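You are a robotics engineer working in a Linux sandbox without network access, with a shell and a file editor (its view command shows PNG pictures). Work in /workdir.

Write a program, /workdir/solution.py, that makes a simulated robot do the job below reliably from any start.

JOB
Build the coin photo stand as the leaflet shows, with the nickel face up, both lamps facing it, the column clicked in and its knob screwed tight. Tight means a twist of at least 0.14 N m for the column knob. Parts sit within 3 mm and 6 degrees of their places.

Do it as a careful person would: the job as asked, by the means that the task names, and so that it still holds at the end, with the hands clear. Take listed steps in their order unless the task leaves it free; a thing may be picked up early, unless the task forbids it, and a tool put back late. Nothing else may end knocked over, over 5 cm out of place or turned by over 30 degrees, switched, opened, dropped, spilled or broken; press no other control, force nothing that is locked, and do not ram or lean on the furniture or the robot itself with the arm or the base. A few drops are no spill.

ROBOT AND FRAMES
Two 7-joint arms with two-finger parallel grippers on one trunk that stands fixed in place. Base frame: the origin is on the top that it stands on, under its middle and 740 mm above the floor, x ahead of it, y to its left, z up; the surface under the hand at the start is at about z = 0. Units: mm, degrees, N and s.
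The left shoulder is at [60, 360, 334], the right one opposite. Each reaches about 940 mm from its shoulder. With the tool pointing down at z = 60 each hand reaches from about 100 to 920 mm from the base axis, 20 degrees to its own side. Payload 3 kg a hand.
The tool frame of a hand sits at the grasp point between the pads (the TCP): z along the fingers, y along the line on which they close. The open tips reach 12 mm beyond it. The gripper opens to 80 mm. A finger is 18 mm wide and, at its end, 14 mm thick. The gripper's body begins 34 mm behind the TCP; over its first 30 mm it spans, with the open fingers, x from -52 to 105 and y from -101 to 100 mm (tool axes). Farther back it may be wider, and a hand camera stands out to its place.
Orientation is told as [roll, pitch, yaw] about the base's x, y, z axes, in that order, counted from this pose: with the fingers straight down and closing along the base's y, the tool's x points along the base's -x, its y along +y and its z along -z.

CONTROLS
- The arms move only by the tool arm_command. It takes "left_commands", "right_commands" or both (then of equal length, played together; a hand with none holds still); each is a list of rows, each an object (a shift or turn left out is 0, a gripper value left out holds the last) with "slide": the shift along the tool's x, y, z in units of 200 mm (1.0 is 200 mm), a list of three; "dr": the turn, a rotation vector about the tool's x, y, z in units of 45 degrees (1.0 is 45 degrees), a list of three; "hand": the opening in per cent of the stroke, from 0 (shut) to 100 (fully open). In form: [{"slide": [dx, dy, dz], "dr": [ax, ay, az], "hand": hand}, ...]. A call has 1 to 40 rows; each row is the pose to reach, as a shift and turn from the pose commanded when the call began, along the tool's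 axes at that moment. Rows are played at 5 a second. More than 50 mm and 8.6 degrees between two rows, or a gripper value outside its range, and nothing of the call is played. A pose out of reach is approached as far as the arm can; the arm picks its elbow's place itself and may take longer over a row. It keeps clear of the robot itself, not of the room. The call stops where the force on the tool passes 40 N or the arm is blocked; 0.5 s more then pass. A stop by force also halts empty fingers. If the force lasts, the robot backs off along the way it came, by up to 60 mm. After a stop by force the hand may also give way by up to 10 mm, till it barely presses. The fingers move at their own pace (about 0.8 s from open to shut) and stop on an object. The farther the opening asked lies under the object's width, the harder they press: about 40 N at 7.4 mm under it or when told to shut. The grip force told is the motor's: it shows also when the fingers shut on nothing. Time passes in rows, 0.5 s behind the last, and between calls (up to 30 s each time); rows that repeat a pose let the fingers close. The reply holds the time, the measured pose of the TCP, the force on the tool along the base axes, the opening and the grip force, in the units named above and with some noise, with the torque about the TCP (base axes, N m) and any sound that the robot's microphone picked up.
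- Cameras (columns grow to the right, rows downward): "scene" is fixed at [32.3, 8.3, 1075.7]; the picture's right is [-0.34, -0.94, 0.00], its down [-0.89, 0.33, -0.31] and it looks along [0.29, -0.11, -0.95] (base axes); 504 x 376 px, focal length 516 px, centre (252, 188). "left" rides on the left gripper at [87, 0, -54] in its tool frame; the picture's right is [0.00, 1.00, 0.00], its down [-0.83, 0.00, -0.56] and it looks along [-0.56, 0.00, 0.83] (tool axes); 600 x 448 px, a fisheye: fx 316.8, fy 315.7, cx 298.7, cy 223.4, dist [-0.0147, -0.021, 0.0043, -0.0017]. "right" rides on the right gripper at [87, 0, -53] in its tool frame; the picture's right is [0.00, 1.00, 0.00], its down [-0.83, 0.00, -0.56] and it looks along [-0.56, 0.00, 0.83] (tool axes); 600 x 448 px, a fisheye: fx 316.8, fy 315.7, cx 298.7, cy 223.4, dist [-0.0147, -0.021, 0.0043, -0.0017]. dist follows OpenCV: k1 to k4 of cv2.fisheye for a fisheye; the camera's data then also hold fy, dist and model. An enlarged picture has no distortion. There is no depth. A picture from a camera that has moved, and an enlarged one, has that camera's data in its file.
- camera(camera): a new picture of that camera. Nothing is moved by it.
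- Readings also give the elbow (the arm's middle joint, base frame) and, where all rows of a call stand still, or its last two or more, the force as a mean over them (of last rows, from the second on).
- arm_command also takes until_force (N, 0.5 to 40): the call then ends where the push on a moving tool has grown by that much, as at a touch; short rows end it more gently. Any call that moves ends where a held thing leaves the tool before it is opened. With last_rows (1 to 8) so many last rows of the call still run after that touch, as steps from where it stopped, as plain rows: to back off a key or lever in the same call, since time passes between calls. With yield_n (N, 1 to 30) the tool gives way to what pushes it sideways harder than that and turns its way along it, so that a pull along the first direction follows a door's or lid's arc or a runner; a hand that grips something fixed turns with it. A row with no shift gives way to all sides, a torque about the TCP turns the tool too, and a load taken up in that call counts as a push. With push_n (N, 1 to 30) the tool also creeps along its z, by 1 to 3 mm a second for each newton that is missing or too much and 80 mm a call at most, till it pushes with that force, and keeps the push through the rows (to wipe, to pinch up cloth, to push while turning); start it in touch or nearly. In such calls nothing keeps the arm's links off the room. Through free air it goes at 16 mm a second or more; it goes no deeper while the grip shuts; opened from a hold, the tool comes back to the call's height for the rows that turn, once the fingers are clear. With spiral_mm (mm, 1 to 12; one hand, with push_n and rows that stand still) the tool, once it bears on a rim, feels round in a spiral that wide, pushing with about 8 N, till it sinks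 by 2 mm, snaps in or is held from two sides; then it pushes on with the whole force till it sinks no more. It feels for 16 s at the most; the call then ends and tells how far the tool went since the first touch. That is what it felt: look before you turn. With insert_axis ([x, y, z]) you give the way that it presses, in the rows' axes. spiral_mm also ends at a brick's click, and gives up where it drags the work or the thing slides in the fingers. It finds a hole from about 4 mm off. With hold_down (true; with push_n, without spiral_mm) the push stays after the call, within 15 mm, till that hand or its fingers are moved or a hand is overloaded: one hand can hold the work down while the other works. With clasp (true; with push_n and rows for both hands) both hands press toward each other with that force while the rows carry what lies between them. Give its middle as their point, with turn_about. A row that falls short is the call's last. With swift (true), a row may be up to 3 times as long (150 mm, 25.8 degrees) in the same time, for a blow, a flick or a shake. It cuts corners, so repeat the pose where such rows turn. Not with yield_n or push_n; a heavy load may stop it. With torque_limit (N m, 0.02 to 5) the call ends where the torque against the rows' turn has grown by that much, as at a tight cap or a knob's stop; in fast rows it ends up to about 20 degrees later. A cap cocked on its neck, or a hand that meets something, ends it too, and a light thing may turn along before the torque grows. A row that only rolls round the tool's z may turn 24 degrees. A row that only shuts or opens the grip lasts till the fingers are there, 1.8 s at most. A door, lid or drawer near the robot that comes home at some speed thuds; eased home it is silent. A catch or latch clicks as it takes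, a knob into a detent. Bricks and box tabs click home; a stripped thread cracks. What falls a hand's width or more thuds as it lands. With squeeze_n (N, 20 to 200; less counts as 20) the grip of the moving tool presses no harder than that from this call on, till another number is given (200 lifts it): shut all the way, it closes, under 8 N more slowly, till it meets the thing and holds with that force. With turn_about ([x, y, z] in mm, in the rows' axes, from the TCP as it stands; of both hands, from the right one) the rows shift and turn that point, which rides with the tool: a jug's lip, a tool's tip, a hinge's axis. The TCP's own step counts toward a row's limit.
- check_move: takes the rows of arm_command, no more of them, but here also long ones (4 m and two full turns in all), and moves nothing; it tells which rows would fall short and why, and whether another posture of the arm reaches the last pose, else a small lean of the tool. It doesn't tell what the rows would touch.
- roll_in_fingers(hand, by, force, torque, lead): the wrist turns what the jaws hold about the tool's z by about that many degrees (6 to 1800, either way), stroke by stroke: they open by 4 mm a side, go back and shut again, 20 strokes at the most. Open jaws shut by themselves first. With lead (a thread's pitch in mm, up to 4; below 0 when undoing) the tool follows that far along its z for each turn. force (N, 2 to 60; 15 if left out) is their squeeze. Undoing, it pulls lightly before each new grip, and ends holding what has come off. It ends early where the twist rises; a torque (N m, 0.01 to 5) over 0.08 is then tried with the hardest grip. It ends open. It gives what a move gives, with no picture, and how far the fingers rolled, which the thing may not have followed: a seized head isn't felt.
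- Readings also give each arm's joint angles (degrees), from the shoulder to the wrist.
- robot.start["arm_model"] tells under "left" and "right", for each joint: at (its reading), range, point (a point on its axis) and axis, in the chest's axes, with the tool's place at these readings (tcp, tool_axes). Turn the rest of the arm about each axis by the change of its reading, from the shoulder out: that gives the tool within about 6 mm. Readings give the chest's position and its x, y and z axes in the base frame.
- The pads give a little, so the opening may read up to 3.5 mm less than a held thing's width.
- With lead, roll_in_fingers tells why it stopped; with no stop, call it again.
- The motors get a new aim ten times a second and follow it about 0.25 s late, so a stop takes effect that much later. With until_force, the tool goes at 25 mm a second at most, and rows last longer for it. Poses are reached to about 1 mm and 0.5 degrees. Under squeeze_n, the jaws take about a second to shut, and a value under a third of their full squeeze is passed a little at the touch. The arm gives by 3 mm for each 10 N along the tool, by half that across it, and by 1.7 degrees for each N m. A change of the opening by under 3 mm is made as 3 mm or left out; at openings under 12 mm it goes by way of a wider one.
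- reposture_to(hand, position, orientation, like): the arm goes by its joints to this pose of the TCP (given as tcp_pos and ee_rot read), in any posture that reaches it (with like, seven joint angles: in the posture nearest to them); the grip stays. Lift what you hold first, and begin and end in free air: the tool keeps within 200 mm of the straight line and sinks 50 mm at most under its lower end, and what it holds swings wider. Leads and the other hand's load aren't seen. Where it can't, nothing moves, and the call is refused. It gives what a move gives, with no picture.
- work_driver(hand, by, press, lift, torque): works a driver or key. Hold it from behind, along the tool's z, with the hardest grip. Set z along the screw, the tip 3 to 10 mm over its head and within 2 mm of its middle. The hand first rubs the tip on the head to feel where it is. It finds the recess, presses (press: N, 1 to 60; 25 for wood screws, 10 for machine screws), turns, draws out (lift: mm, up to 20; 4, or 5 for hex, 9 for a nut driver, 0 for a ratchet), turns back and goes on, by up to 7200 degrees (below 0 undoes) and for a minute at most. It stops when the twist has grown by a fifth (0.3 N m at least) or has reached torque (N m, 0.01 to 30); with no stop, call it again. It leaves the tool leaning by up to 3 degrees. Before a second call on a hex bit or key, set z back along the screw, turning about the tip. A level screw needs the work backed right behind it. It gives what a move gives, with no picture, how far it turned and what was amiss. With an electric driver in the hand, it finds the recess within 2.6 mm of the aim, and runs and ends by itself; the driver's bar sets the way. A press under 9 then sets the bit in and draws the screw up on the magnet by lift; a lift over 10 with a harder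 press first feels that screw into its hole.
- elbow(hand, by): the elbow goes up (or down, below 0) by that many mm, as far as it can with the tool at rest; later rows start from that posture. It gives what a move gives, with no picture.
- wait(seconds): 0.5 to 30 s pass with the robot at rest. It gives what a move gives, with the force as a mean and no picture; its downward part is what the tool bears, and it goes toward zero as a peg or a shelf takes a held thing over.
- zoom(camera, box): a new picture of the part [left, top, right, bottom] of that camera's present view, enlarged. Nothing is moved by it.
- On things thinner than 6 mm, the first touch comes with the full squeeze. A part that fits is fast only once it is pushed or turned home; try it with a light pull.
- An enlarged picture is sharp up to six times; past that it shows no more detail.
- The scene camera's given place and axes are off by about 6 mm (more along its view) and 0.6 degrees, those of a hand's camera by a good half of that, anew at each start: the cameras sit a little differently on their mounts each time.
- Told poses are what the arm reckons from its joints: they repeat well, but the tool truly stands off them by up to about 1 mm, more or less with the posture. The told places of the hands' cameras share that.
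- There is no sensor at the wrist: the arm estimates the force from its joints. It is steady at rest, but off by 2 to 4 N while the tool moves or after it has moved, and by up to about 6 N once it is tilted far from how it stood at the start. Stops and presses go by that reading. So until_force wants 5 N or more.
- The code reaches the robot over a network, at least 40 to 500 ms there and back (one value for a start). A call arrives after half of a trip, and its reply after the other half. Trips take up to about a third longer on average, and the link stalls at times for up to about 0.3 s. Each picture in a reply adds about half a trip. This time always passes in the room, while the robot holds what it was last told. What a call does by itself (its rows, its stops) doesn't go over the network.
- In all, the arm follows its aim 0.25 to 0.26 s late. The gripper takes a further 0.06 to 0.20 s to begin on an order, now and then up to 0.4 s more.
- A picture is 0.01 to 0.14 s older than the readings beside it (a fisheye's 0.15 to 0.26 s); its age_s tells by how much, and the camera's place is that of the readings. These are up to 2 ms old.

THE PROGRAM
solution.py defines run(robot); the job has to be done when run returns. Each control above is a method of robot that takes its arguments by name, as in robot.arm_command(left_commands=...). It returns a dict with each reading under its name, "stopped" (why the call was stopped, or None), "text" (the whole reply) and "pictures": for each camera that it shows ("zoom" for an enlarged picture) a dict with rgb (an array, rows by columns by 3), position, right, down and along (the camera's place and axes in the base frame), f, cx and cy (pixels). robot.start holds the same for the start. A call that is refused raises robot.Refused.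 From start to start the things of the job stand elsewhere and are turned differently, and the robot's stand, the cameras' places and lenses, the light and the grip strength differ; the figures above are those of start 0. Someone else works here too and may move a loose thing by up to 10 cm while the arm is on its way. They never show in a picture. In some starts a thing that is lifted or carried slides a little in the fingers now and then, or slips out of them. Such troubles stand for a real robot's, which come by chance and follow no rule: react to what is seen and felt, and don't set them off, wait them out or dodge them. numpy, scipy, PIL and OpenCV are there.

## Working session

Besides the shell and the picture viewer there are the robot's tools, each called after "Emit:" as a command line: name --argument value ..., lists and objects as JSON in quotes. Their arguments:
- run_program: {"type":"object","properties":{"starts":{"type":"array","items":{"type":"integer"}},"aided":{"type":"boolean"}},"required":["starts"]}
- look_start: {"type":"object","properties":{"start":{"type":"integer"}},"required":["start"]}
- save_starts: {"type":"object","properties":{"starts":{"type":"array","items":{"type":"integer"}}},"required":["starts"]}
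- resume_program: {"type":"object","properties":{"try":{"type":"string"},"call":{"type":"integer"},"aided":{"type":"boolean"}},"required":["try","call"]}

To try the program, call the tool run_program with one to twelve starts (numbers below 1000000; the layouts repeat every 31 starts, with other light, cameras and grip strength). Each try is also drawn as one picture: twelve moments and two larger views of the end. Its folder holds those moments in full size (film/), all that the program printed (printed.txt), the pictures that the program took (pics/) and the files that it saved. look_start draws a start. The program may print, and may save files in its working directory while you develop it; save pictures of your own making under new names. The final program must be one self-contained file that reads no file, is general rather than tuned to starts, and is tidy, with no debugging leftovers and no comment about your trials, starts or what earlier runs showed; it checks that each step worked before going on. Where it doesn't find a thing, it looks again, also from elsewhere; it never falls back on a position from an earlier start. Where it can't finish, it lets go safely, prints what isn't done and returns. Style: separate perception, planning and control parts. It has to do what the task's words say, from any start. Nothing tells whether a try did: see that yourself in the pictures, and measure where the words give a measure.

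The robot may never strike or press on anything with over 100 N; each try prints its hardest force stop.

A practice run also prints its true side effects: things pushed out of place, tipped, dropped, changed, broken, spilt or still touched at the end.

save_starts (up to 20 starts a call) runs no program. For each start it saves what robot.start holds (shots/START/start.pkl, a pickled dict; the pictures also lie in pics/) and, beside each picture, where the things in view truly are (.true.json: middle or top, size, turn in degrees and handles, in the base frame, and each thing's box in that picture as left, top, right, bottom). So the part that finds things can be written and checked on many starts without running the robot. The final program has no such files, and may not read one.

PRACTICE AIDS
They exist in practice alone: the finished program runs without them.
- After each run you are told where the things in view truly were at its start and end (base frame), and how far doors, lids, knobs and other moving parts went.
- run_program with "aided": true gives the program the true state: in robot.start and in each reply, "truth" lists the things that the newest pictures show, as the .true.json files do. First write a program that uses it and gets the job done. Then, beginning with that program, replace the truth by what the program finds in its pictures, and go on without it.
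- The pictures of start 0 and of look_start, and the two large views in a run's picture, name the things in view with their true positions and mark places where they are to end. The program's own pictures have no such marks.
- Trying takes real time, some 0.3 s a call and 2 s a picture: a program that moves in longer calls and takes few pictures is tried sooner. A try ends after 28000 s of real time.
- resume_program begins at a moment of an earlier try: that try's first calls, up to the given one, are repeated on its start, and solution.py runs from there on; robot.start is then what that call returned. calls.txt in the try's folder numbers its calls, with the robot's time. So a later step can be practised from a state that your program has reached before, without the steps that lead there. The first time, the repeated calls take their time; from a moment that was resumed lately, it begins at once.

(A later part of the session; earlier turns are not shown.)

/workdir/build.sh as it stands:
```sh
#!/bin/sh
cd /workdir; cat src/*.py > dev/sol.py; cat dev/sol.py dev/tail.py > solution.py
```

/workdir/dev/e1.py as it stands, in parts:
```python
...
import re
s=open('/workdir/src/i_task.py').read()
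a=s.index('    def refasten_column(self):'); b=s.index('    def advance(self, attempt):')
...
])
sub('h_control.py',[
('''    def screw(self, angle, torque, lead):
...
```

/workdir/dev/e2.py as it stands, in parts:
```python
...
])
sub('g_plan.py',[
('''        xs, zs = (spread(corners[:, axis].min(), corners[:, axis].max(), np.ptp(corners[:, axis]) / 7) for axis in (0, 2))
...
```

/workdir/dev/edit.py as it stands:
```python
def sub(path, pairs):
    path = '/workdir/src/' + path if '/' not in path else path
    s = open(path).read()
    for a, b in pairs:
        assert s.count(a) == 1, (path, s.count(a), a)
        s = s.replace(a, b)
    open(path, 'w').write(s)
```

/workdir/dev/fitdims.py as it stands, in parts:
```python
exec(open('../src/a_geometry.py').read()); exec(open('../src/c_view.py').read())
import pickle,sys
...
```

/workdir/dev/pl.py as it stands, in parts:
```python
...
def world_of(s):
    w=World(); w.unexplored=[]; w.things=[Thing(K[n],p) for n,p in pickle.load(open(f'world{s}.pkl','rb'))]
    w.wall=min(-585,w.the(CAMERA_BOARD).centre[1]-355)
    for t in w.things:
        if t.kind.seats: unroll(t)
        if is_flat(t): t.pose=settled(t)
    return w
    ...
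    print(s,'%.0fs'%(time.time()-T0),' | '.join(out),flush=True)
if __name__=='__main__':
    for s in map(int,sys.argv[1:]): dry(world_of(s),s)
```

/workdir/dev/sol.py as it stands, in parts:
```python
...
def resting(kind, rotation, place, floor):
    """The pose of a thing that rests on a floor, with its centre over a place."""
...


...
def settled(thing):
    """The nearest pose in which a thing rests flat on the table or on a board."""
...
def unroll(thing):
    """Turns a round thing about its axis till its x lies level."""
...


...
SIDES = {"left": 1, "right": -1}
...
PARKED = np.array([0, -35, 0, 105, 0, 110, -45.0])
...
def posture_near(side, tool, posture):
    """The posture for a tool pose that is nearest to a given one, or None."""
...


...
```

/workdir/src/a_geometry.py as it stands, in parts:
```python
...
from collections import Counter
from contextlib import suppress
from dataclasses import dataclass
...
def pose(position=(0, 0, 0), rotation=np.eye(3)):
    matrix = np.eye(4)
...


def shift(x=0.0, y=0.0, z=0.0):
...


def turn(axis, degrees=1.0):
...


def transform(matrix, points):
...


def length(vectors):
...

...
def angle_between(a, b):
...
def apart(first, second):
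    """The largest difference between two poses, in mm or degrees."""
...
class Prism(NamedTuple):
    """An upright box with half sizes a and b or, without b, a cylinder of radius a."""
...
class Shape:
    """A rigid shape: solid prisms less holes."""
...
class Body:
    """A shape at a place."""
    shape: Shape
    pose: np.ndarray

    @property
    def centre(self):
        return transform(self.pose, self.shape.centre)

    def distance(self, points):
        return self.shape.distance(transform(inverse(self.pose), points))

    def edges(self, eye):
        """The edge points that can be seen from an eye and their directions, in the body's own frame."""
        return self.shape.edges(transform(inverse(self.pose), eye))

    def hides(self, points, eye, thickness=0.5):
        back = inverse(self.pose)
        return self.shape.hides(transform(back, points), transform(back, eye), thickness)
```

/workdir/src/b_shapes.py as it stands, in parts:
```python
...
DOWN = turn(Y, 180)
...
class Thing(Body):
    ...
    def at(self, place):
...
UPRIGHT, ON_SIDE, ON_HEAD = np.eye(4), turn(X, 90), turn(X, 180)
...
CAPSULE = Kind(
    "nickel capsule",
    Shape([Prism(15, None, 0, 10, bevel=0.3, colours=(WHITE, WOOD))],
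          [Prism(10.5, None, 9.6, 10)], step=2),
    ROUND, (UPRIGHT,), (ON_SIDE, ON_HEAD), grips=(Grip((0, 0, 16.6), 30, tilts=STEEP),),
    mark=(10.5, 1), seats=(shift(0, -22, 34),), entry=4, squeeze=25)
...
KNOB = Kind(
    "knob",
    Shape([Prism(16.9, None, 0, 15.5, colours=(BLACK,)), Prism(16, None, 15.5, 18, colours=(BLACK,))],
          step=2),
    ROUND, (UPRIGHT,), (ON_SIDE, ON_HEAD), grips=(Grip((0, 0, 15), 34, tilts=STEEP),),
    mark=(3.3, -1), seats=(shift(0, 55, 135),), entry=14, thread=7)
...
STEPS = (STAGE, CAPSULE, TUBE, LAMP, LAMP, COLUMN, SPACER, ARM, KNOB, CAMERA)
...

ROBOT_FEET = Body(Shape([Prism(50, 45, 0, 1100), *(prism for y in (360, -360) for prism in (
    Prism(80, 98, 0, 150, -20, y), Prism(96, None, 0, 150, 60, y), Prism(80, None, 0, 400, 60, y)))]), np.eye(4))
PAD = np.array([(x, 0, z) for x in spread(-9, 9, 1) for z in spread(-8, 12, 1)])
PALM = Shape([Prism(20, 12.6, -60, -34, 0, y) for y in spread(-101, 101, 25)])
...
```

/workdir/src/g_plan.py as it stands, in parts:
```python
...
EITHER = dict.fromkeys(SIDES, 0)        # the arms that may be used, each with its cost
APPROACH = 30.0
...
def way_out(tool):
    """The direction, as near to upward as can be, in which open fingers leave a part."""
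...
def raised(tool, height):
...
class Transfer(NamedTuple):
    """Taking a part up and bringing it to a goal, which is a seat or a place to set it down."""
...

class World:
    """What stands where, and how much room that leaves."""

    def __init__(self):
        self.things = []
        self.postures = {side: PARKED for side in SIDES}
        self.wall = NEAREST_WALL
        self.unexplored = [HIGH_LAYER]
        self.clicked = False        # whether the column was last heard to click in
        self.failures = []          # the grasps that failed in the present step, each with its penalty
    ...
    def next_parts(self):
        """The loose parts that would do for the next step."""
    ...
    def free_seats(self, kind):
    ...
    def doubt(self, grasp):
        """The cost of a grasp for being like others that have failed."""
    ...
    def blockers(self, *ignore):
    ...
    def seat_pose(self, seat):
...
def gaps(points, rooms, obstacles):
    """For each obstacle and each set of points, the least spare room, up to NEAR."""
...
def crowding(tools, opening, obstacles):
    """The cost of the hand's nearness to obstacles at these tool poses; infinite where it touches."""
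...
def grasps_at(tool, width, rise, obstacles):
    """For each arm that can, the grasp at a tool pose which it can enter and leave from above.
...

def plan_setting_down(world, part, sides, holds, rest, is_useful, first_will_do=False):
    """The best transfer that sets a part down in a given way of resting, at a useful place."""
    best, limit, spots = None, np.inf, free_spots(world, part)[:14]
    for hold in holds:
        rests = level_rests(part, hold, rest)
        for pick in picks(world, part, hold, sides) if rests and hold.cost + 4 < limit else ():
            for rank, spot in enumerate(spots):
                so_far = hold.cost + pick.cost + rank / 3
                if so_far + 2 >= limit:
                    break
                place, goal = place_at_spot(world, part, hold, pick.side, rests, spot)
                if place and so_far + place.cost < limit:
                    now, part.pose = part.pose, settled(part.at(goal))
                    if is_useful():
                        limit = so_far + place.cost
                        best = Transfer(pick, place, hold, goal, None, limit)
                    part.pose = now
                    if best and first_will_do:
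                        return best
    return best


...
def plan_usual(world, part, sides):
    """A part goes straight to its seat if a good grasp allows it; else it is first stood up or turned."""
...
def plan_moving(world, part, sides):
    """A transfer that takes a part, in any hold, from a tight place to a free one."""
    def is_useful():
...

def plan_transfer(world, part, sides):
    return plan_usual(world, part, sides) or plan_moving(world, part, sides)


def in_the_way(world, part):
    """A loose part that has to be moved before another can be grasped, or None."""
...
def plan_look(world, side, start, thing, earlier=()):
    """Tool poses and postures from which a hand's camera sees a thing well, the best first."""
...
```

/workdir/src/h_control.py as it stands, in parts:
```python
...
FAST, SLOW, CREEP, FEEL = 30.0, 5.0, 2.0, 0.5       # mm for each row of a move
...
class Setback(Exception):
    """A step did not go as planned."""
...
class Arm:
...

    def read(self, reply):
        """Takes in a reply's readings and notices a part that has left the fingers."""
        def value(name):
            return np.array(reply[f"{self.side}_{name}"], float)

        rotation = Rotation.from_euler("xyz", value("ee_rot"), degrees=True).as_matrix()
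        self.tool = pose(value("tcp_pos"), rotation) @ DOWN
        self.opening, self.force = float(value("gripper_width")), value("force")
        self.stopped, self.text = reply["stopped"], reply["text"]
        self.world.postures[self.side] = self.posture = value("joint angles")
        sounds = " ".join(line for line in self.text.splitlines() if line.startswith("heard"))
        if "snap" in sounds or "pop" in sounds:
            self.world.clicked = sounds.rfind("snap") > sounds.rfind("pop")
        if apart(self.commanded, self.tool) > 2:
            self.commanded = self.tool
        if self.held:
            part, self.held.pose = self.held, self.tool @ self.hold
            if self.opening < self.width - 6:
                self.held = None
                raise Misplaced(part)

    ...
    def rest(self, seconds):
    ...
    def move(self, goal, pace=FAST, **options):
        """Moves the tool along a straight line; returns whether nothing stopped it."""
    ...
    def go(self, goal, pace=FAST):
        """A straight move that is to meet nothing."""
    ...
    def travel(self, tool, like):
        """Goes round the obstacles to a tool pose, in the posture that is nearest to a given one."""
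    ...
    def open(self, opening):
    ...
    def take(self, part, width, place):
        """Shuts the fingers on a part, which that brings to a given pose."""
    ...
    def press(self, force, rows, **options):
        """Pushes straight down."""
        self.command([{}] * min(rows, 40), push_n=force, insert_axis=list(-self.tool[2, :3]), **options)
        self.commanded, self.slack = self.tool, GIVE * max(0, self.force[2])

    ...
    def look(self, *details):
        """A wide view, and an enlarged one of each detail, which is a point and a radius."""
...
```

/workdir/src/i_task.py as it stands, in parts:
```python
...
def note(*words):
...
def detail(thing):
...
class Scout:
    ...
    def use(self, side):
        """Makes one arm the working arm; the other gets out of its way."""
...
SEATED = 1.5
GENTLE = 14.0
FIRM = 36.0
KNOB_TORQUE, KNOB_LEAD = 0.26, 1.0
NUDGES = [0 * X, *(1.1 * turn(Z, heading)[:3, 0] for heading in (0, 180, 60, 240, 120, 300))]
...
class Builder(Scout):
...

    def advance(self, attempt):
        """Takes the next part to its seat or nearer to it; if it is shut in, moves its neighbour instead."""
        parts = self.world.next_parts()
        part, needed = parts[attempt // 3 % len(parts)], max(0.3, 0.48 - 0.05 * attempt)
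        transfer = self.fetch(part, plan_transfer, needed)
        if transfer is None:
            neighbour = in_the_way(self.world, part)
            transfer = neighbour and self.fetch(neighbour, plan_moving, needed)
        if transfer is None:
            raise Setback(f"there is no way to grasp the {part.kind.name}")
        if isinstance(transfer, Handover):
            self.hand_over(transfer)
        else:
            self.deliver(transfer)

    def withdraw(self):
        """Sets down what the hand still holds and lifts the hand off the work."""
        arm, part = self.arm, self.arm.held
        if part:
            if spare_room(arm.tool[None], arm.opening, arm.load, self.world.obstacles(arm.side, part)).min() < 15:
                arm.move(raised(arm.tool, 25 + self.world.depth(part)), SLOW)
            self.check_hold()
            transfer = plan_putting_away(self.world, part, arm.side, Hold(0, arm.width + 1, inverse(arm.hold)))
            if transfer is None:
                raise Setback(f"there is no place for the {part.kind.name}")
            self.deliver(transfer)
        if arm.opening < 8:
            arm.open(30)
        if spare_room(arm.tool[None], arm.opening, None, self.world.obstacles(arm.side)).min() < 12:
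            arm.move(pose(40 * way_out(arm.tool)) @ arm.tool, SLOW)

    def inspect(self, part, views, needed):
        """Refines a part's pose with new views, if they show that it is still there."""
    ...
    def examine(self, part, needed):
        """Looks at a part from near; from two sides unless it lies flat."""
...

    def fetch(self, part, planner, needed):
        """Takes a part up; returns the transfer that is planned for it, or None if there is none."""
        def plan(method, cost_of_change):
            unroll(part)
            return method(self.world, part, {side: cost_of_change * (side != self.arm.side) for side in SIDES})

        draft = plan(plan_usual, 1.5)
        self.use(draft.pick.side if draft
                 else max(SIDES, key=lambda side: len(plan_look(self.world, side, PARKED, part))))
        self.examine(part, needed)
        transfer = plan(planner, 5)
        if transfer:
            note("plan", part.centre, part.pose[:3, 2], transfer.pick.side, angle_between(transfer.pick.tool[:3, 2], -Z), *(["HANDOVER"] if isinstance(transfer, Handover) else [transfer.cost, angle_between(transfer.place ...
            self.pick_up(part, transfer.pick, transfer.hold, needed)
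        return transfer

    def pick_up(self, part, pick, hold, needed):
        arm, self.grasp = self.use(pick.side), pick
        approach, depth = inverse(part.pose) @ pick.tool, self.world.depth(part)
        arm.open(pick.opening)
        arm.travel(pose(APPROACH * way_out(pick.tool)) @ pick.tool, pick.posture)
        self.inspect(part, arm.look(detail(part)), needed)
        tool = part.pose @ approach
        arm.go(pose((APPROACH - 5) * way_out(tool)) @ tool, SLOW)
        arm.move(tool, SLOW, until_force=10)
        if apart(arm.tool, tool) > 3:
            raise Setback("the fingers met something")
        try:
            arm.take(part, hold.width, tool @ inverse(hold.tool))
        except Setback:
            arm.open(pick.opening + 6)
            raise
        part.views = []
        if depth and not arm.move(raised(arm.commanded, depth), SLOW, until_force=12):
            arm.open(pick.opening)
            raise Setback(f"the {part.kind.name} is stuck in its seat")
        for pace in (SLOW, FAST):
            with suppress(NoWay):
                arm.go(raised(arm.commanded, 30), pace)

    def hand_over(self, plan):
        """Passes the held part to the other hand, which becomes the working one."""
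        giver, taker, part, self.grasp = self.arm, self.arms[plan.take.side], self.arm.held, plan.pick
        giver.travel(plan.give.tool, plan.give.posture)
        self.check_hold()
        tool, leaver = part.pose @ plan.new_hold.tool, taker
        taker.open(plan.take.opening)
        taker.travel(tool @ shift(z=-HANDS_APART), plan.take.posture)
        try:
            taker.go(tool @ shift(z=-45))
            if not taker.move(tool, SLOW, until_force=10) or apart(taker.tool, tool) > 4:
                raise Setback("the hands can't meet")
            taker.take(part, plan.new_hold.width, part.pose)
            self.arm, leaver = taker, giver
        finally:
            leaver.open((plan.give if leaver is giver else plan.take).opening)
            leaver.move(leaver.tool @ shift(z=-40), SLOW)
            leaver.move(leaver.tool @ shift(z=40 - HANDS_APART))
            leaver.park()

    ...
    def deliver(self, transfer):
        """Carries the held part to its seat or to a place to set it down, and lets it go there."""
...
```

```bash
cd /workdir && cp dev/final_solution.py solution.py; cut -c1-130 runs/038_start20/probe.txt
```

```text
right -10 30 r 160 (row 13: the arm would meet the robot's body; short by 3.0 mm and 0.0 degrees; no clear posture reaches the las
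right -10 45 r 130 (row 19: the arm would meet the robot's body; short by 6.0 mm and 0.0 degrees; no clear posture reaches the las
right -10 52 r 120 (row 21: the arm would meet the robot's body; short by 3.0 mm and 0.0 degrees; no clear posture reaches the las
right -10 60 r 105 (row 24: the arm would meet the robot's body; short by 3.0 mm and 0.0 degrees; no clear posture reaches the las
right -45 30 r 160 (row 13: the arm would meet the robot's body; short by 5.0 mm and 0.0 degrees; no clear posture reaches the las
right -45 45 r 130 (row 19: the arm would meet the robot's body; short by 7.0 mm and 0.0 degrees; no clear posture reaches the las
right -45 52 r 120 (row 21: the arm would meet the robot's body; short by 5.0 mm and 0.0 degrees; no clear posture reaches the las
right -45 60 r 105 (row 24: the arm would meet the robot's body; short by 5.0 mm and 0.0 degrees; no clear posture reaches the las
right -70 30 travel the arm finds no way there
right -70 45 r 220 (row 1: joint 6, 7 at its end (1 is at the shoulder); short by 44.0 mm and 1.0 degrees; no clear posture reache
right -70 52 travel the arm finds no way there
right -70 60 travel the arm finds no way there
left 0 30 r 160 (row 13: joint 4 at its end (1 is at the shoulder); short by 4.0 mm and 0.0 degrees; no clear posture reaches the 
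left 0 45 r 130 (row 19: the arm would meet the robot's body; short by 4.0 mm and 0.0 degrees; no clear posture reaches the last p
left 0 52 r 115 (row 22: the arm would meet the robot's body; short by 7.0 mm and 0.0 degrees; no clear posture reaches the last p
left 0 60 r 100 (row 25: the arm would meet the robot's body; short by 8.0 mm and 0.0 degrees; no clear posture reaches the last p
left -45 30 r 160 (row 13: the arm would meet the robot's body; short by 5.0 mm and 0.0 degrees; no clear posture reaches the last
left -45 45 r 130 (row 19: the arm would meet the robot's body; short by 7.0 mm and 0.0 degrees; no clear posture reaches the last
left -45 52 r 120 (row 21: the arm would meet the robot's body; short by 5.0 mm and 0.0 degrees; no clear posture reaches the last
left -45 60 r 105 (row 24: the arm would meet the robot's body; short by 5.0 mm and 0.0 degrees; no clear posture reaches the last
left -70 30 r 160 (row 13: the arm would meet the robot's body; short by 4.0 mm and 0.0 degrees; no clear posture reaches the last
left -70 45 r 130 (row 19: the arm would meet the robot's body; short by 7.0 mm and 0.0 degrees; no clear posture reaches the last
left -70 52 r 120 (row 21: the arm would meet the robot's body; short by 4.0 mm and 0.0 degrees; no clear posture reaches the last
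left -70 60 r 105 (row 24: the arm would meet the robot's body; short by 5.0 mm and 0.0 degrees; no clear posture reaches the last
left 45 30 r 150 (row 15: the arm would meet the robot's body; short by 6.0 mm and 0.0 degrees; no clear posture reaches the last 
left 45 45 r 125 (row 20: the arm would meet the robot's body; short by 4.0 mm and 0.0 degrees; no clear posture reaches the last 
left 45 52 r 110 (row 23: the arm would meet the robot's body; short by 6.0 mm and 0.0 degrees; no clear posture reaches the last 
left 45 60 r 95 (row 26: the arm would meet the robot's body; short by 6.0 mm and 0.0 degrees; no clear posture reaches the last p
left 75 30 r 145 (row 16: the arm would meet the robot's body; short by 7.0 mm and 0.0 degrees; no clear posture reaches the last 
left 75 45 r 120 (row 21: the arm would meet the robot's body; short by 5.0 mm and 0.0 degrees; no clear posture reaches the last 
left 75 52 r 105 (row 24: the arm would meet the robot's body; short by 7.0 mm and 0.0 degrees; no clear posture reaches the last 
left 75 60 r 90 (row 27: the arm would meet the robot's body; short by 8.0 mm and 0.0 degrees; no clear posture reaches the last p
```

```bash
cd /workdir && export OMP_NUM_THREADS=1 && cat > dev/e3.py <<'EOF'
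from edit import sub
sub('b_shapes.py',[
('''ROBOT_FEET = Body(Shape([Prism(50, 45, 0, 1100), *(prism for y in (360, -360) for prism in (
    Prism(80, 98, 0, 150, -20, y), Prism(96, None, 0, 150, 60, y), Prism(80, None, 0, 400, 60, y)))]), np.eye(4))
''','''# The camera's post and the arms' feet, with the margin that the robot keeps round them.
ROBOT_FEET = Body(Shape([Prism(50, 45, 0, 1100), *(prism for y in (360, -360) for prism in (
    Prism(80, 98, 0, 150, -20, y), Prism(96, None, 0, 95, 60, y), Prism(83, None, 0, 400, 60, y)))]), np.eye(4))
''')])
sub('g_plan.py',[
('''class World:
''','''class Drag(NamedTuple):
    """Pulling a part along a way with the tips of the shut fingers on its top."""
    touch: Grasp
    way: np.ndarray


class World:
'''),
('''def plan_transfer(world, part, sides):
    return plan_usual(world, part, sides) or plan_moving(world, part, sides)
''','''def touches(world, part, sides):
    """The places of an arm at which its shut fingers rest on a part's top with their edge, the best first."""
    top = np.append(part.centre[:2], transform(part.pose, part.shape.vertices)[:, 2].max())
    obstacles, found = {side: world.obstacles(side, part) for side in sides}, []
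    for heading, tilt, off_centre in itertools.product(range(0, 360, 15), (45, 52, 57, 62), (0, 7)):
        tool = pose(top) @ turn(Z, heading) @ shift(off_centre) @ turn(Y, tilt) @ DOWN @ shift(9, 0, -12)
        found += [grasp._replace(cost=grasp.cost + off_centre / 2 + world.doubt(grasp))
                  for grasp in grasps_at(tool, 0, APPROACH, obstacles)]
    return sorted((grasp for grasp in found if grasp.cost < np.inf), key=lambda grasp: grasp.cost)


def plan_drag(world, part, sides):
    """The shortest way to pull a part to where it can be grasped, or None."""
    options, skin, others = touches(world, part, sides)[:6], part.shape.skin[0], world.obstacles("left", part)
    for distance, heading in itertools.product((20, 30, 45, 65, 90), range(0, 360, 30) if options else ()):
        way = distance * turn(Z, heading)[:3, 0]
        steps = [pose(share * way) for share in np.linspace(0, 1, 7)]
        room = gaps(np.array([transform(step @ part.pose, skin) for step in steps]), np.zeros(len(skin)), others)
        for touch in options if np.all(room.min(1) > np.minimum(room[:, 0] - 1, 3)) else ():
            tools = [step @ touch.tool for step in steps]
            if (crowding(tools, 0, world.obstacles(touch.side, part)) < np.inf
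                    and posture_near(touch.side, tools[-1], touch.posture) is not None):
                with supposed(part, steps[-1] @ part.pose):
                    if plan_usual(world, part, EITHER):
                        return Drag(touch._replace(opening=0), way)
                break
    return None


def plan_transfer(world, part, sides):
    return plan_usual(world, part, sides) or plan_moving(world, part, sides) or plan_drag(world, part, sides)
'''),
('''                    now, part.pose = part.pose, settled(part.at(goal))
                    if is_useful():
                        limit = so_far + place.cost
                        best = Transfer(pick, place, hold, goal, None, limit)
                    part.pose = now
''','''                    with supposed(part, settled(part.at(goal))):
                        if is_useful():
                            limit = so_far + place.cost
                            best = Transfer(pick, place, hold, goal, None, limit)
'''),
('''def plan_setting_down(''','''@contextmanager
def supposed(part, place):
    """Gives a part another pose for the time of a trial."""
    now, part.pose = part.pose, place
    try:
        yield
    finally:
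        part.pose = now


def plan_setting_down('''),
])
sub('a_geometry.py',[('from contextlib import suppress','from contextlib import contextmanager, suppress')])
s=open('/workdir/src/i_task.py').read()
a=s.index('    def advance(self, attempt):'); b=s.index('    def withdraw(self):')
s=s[:a]+'''    def advance(self, attempt):
        """Takes the next part to its seat or nearer to it; if it is shut in, moves its neighbour instead."""
        parts = self.world.next_parts()
        part, needed = parts[attempt // 3 % len(parts)], max(0.3, 0.48 - 0.05 * attempt)
        plan = self.prepare(part, plan_transfer, needed)
        if plan is None:
            part = in_the_way(self.world, part)
            plan = part and self.prepare(part, plan_moving, needed)
        if plan is None:
            raise Setback(f"there is no way to grasp the {parts[0].kind.name}")
        note("plan", part.centre, part.pose[:3, 2], plan[0].side, angle_between(plan[0].tool[:3, 2], -Z), *(["HANDOVER"] if isinstance(plan, Handover) else ["DRAG", plan.way] if isinstance(plan, Drag) else [plan.cost, angle_between(plan.place.tool[:3, 2], -Z), "seat" if plan.seat is not None else plan.goal[:3, 3]]))
        {Transfer: self.carry, Handover: self.hand_over, Drag: self.drag}[type(plan)](part, plan, needed)

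'''+s[b:]
a=s.index('    def fetch(self, part, planner, needed):'); b=s.index('        try:\n            arm.take(part, hold.width')
s=s[:a]+'''    def prepare(self, part, planner, needed):
        """Examines a part with the arm that suits it; returns what the planner makes of it."""
        def plan(method, cost_of_change):
            unroll(part)
            return method(self.world, part, {side: cost_of_change * (side != self.arm.side) for side in SIDES})

        draft = plan(plan_usual, 1.5)
        self.use(draft.pick.side if draft
                 else max(SIDES, key=lambda side: len(plan_look(self.world, side, PARKED, part))))
        self.examine(part, needed)
        return plan(planner, 5)

    def reach(self, part, grasp, needed):
        """Brings the fingers to a part, with a last look on the way; returns the tool pose that fits it."""
        arm, self.grasp = self.use(grasp.side), grasp
        approach = inverse(part.pose) @ grasp.tool
        arm.open(grasp.opening)
        arm.travel(pose(APPROACH * way_out(grasp.tool)) @ grasp.tool, grasp.posture)
        self.inspect(part, arm.look(detail(part)), needed)
        tool = part.pose @ approach
        arm.go(pose((APPROACH - 5) * way_out(tool)) @ tool, SLOW)
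        arm.move(tool, SLOW, until_force=10)
        if apart(arm.tool, tool) > 3:
            raise Setback("the fingers met something")
        return tool

    def drag(self, part, plan, needed):
        """Pulls a part over the table with a light push on its top."""
        self.reach(part, plan.touch, needed)
        arm = self.arm
        arm.press(LIGHT, 8)
        arm.move(pose(plan.way) @ arm.tool, CREEP, push_n=LIGHT, insert_axis=arm.downward)
        part.pose, part.views = pose(plan.way) @ part.pose, []
        arm.go(raised(arm.tool, APPROACH), SLOW)

    def carry(self, part, transfer, needed):
        self.pick_up(part, transfer.pick, transfer.hold, needed)
        self.deliver(transfer)

    def pick_up(self, part, pick, hold, needed):
        depth, tool = self.world.depth(part), self.reach(part, pick, needed)
        arm = self.arm
'''+s[b:]
open('/workdir/src/i_task.py','w').write(s)
sub('i_task.py',[
('''    def hand_over(self, plan):
        """Passes the held part to the other hand, which becomes the working one."""
        giver, taker, part, self.grasp = self.arm, self.arms[plan.take.side], self.arm.held, plan.pick
''','''    def hand_over(self, part, plan, needed):
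        """Takes a part up and passes it to the other hand, which becomes the working one."""
        self.pick_up(part, plan.pick, plan.hold, needed)
        giver, taker = self.arm, self.arms[plan.take.side]
'''),
('GENTLE = 14.0\nFIRM = 36.0\n','LIGHT, GENTLE, FIRM = 8.0, 14.0, 36.0       # pushes, in newtons\n')])
sub('h_control.py',[
('insert_axis=list(-self.tool[2, :3])','insert_axis=self.downward'),
('''    def read(self, reply):''','''    @property
    def downward(self):
        """The way down, in the tool's axes."""
        return list(-self.tool[2, :3])

    def read(self, reply):''')])
EOF
cd dev && python3 e3.py && cd .. && ./build.sh && cat > dev/t33.py <<'EOF'
# planner coverage near the feet
from pl import *
def cover(s,kind,rest,foot,rs,bearings):
    w=world_of(s)
    for k in STEPS[:STEPS.index(kind)]:
        p=next(t for t in w.things if t.kind is k and t.seat is None); p.seat=w.free_seats(k)[0]; p.pose=w.seat_pose(p.seat)
    part=next(t for t in w.things if t.kind is kind and t.seat is None); print(kind.name,rest[2,:3],'foot',foot)
    for r in rs:
        row=[]
        for b in bearings:
            c=np.array([60,360*foot,0])+r*turn(Z,b*foot)[:3,0]; part.pose=resting(kind,turn(Z,37*b+r)@rest,c,0); unroll(part)
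            skin=transform(part.pose,part.shape.skin[0])
            if min(o.distance(skin).min() for o in w.blockers(part))<1 or length((skin-(60,360*foot,0))[:,:2]).min()<74: row.append('   .        '); continue
            t=time.time(); p=plan_transfer(w,part,EITHER)
            row.append(('NONE' if p is None else p[0].side[0]+'%02.0f'%angle_between(p[0].tool[:3,2],-Z)+('D%.0f'%length(p.way) if isinstance(p,Drag) else '')).ljust(7)+'%3.0fs '%(time.time()-t))
        print(r,' '.join(row),flush=True)
if __name__=='__main__':
    cover(3,CAPSULE,UPRIGHT,1,(105,115,125,140,155),(-75,-40,0,40,75))
    cover(13,KNOB,UPRIGHT,-1,(100,112,125,140,155),(-75,-40,0,40,75))
EOF
cd dev && timeout 570 python3 t33.py
```

```text
nickel capsule [0. 0. 1.] foot 1
105 NONE     6s  NONE     6s  NONE     6s  NONE     7s  NONE     6s 
115 NONE     7s  NONE     7s  l52D30  19s  NONE     6s  NONE     6s 
125 r52D20  19s  r52D20  10s  r52D20   9s  l52D20  11s  l52D20  11s 
140 l15      6s  r45      4s  l45      4s  l45      4s  l15      6s 
155 r15      3s  r15      3s  r15      3s  l15      4s  l15      4s 
knob [0. 0. 1.] foot -1
100 NONE     7s  NONE     6s  NONE     6s  NONE     6s  NONE     7s 
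112 l57D30  23s  l57D30  21s  r57D30  22s  r57D30  19s  NONE     7s 
125 l57D20  12s  l52D20   9s  r57D20   8s  r57D20   8s  NONE     6s 
140 l45      2s  l45      3s  r45      2s  r45      2s  NONE     5s 
155 l15      2s  l15      1s  l15      1s  r45      2s  NONE     5s 
```

```bash
cd /workdir && ls && ls dev src && wc -l src/* && cat build.sh && cat dev/tail.py
```

```text
build.sh
dev
pics
runs
shots
solution.py
src
start0
dev:
aft.sh
bound.pkl
cache.py
cal.pkl
cam0.py
common.py
cs.pkl
cs.py
det.py
e1.py
e2.py
e3.py
edit.py
ev.sh
exp1.py
exp_foot.py
exp_pop.py
fd2.py
fd3.py
fd4.py
fd5.py
final.py
final_solution.py
fitdims.py
grid.py
kin.py
l.py
lg.sh
lib0.py
m.png
m1.py
m2.png
mem.py
mont.py
o1.txt
o2.txt
ov.py
ov0.png
ov1.png
pl.py
pl_a.txt
pl_b.txt
pr.py
pr2.py
probe1.py
resume.py
sb.sh
show.py
sol.py
solution_backup.py
src_bak_022
src_bak_023
src_bak_024
src_bak_029
src_bak_034
src_bak_035
t1.py
t10.py
t11.py
t12.py
t13.py
t14.py
t15.py
t16.py
t17.py
t18.py
t19.py
t2.py
t20.py
t21.py
t22.py
t23.py
t24.py
t25.py
t26.py
t27.py
t28.py
t29.pkl
t29.py
t3.py
t30.py
t31.py
t32.py
t33.py
t4.py
t5.py
t6.py
t7.py
t7b.py
t8.py
t9.pkl
t9.py
tail.py
vw.py
why.py
world0.pkl
world1.pkl
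world10.pkl
world12.pkl
world13.pkl
world2.pkl
world3.pkl
world4.pkl
world5.pkl
world6.pkl
world8.pkl
world9.pkl

src:
a_geometry.py
b_shapes.py
c_view.py
d_detect.py
e_track.py
f_kin.py
g_plan.py
h_control.py
i_task.py
   260 src/a_geometry.py
   188 src/b_shapes.py
   216 src/c_view.py
   183 src/d_detect.py
   188 src/e_track.py
    93 src/f_kin.py
   661 src/g_plan.py
   207 src/h_control.py
   508 src/i_task.py
  2504 total
#!/bin/sh
cd /workdir; cat src/*.py > dev/sol.py; cat dev/sol.py dev/tail.py > solution.py


# ---------------- development hooks ----------------
import time as _time, pickle as _pickle, traceback as _tb, os as _os, re as _re
np.set_printoptions(suppress=True, precision=2, linewidth=220)
_log = open("log.txt", "w")
def note(*words):
    print("   #", *[round(float(w), 2) if isinstance(w, (float, np.floating)) else w for w in words], file=_log, flush=True)
class _Spy:
    def __init__(s, robot): s.r = robot; s.start = robot.start; s.Refused = robot.Refused; s.n = 0; s.pics = []; s.last = robot.start
    def __getattr__(s, name):
        def call(**k):
            s.n += 1
            try: r = getattr(s.r, name)(**k)
            except s.r.Refused as e:
                print(s.n, name, "REFUSED", e, {a: np.round(b).tolist() for a, b in k.items() if a in ("position", "orientation", "like", "box")}, file=_log, flush=True); raise
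            if name in ("camera", "zoom"):
                p = list(r["pictures"].values())[0]; h = k["camera"]
                q = {**p, "rgb": cv2.imencode(".png", p["rgb"])[1]}
                s.pics.append((s.n, h, name, q, {x: s.last[h + "_" + x] for x in ("tcp_pos", "ee_rot", "gripper_width")},
                               [(t.kind.name, t.pose.copy(), t.seat is not None) for t in _B[0].world.things], _B[0].arms[h].mount_error.copy(), r.get("truth")))
                if name == "camera": print(s.n, "camera", file=_log)
                return r
            if name == "check_move":
                print(s.n, "   # check", r["text"][:300], file=_log); return r
            s.last = r
            h = k.get("hand") or ("left" if "left_commands" in k else "right" if "right_commands" in k else None)
            if h:
                o = {a: (len(b) if a.endswith("commands") else np.round(b, 2).tolist()) for a, b in k.items() if a not in ("hand", "position", "orientation", "like", "insert_axis")}
                o = " ".join("%s=%s" % (a[-8:], b) for a, b in o.items())
                extra = " ".join(l for l in r["text"].split("\n") if not _re.match(r"(left.joints|right.joints|left_|right_|time|chest|head pan|It is shown|truth|stopped in row.*changed by as much)", l))[:600]
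                dq = "dq%.0f" % np.abs(np.array(k["like"]) - r[h + "_joint angles"]).max() if "like" in k else ""
                print(s.n, "t%.0f" % r["time"], name[:4], h[0], o, np.array(r[h + "_tcp_pos"]), np.round(r[h + "_ee_rot"]), *(["q", str(np.round(r[h + "_joint angles"]).astype(int).tolist()).replace(" ", "")] if "like" in k or "steer" in [f.name for f in _tb.extract_stack()] else []), "w", r[h + "_gripper_width"], "g", r[h + "_grip_force"], "F", np.array(r[h + "_force"]), "M", np.array(r[h + "_torque"]), dq, "STOP" if r["stopped"] else "", extra, file=_log, flush=True)
            return r
        return call
_B = []
_init = Scout.__init__
def _spy_init(self, robot): _B.append(self); _init(self, robot)
Scout.__init__ = _spy_init
_run = run
def run(robot):
    spy = _Spy(robot); t = _time.time()
    try: _run(spy)
    except Exception: _tb.print_exc(file=_log); print("CRASH", _tb.format_exc()[-120:])
    note("real time", _time.time() - t, "cpu", _time.process_time())
    _pickle.dump(spy.pics, open("pics.pkl", "wb"))
    _pickle.dump(([(t.kind.name, t.pose, t.seat) for t in _B[0].world.things], _B[0].world.wall, _B[0].world.postures), open("world.pkl", "wb"))
```

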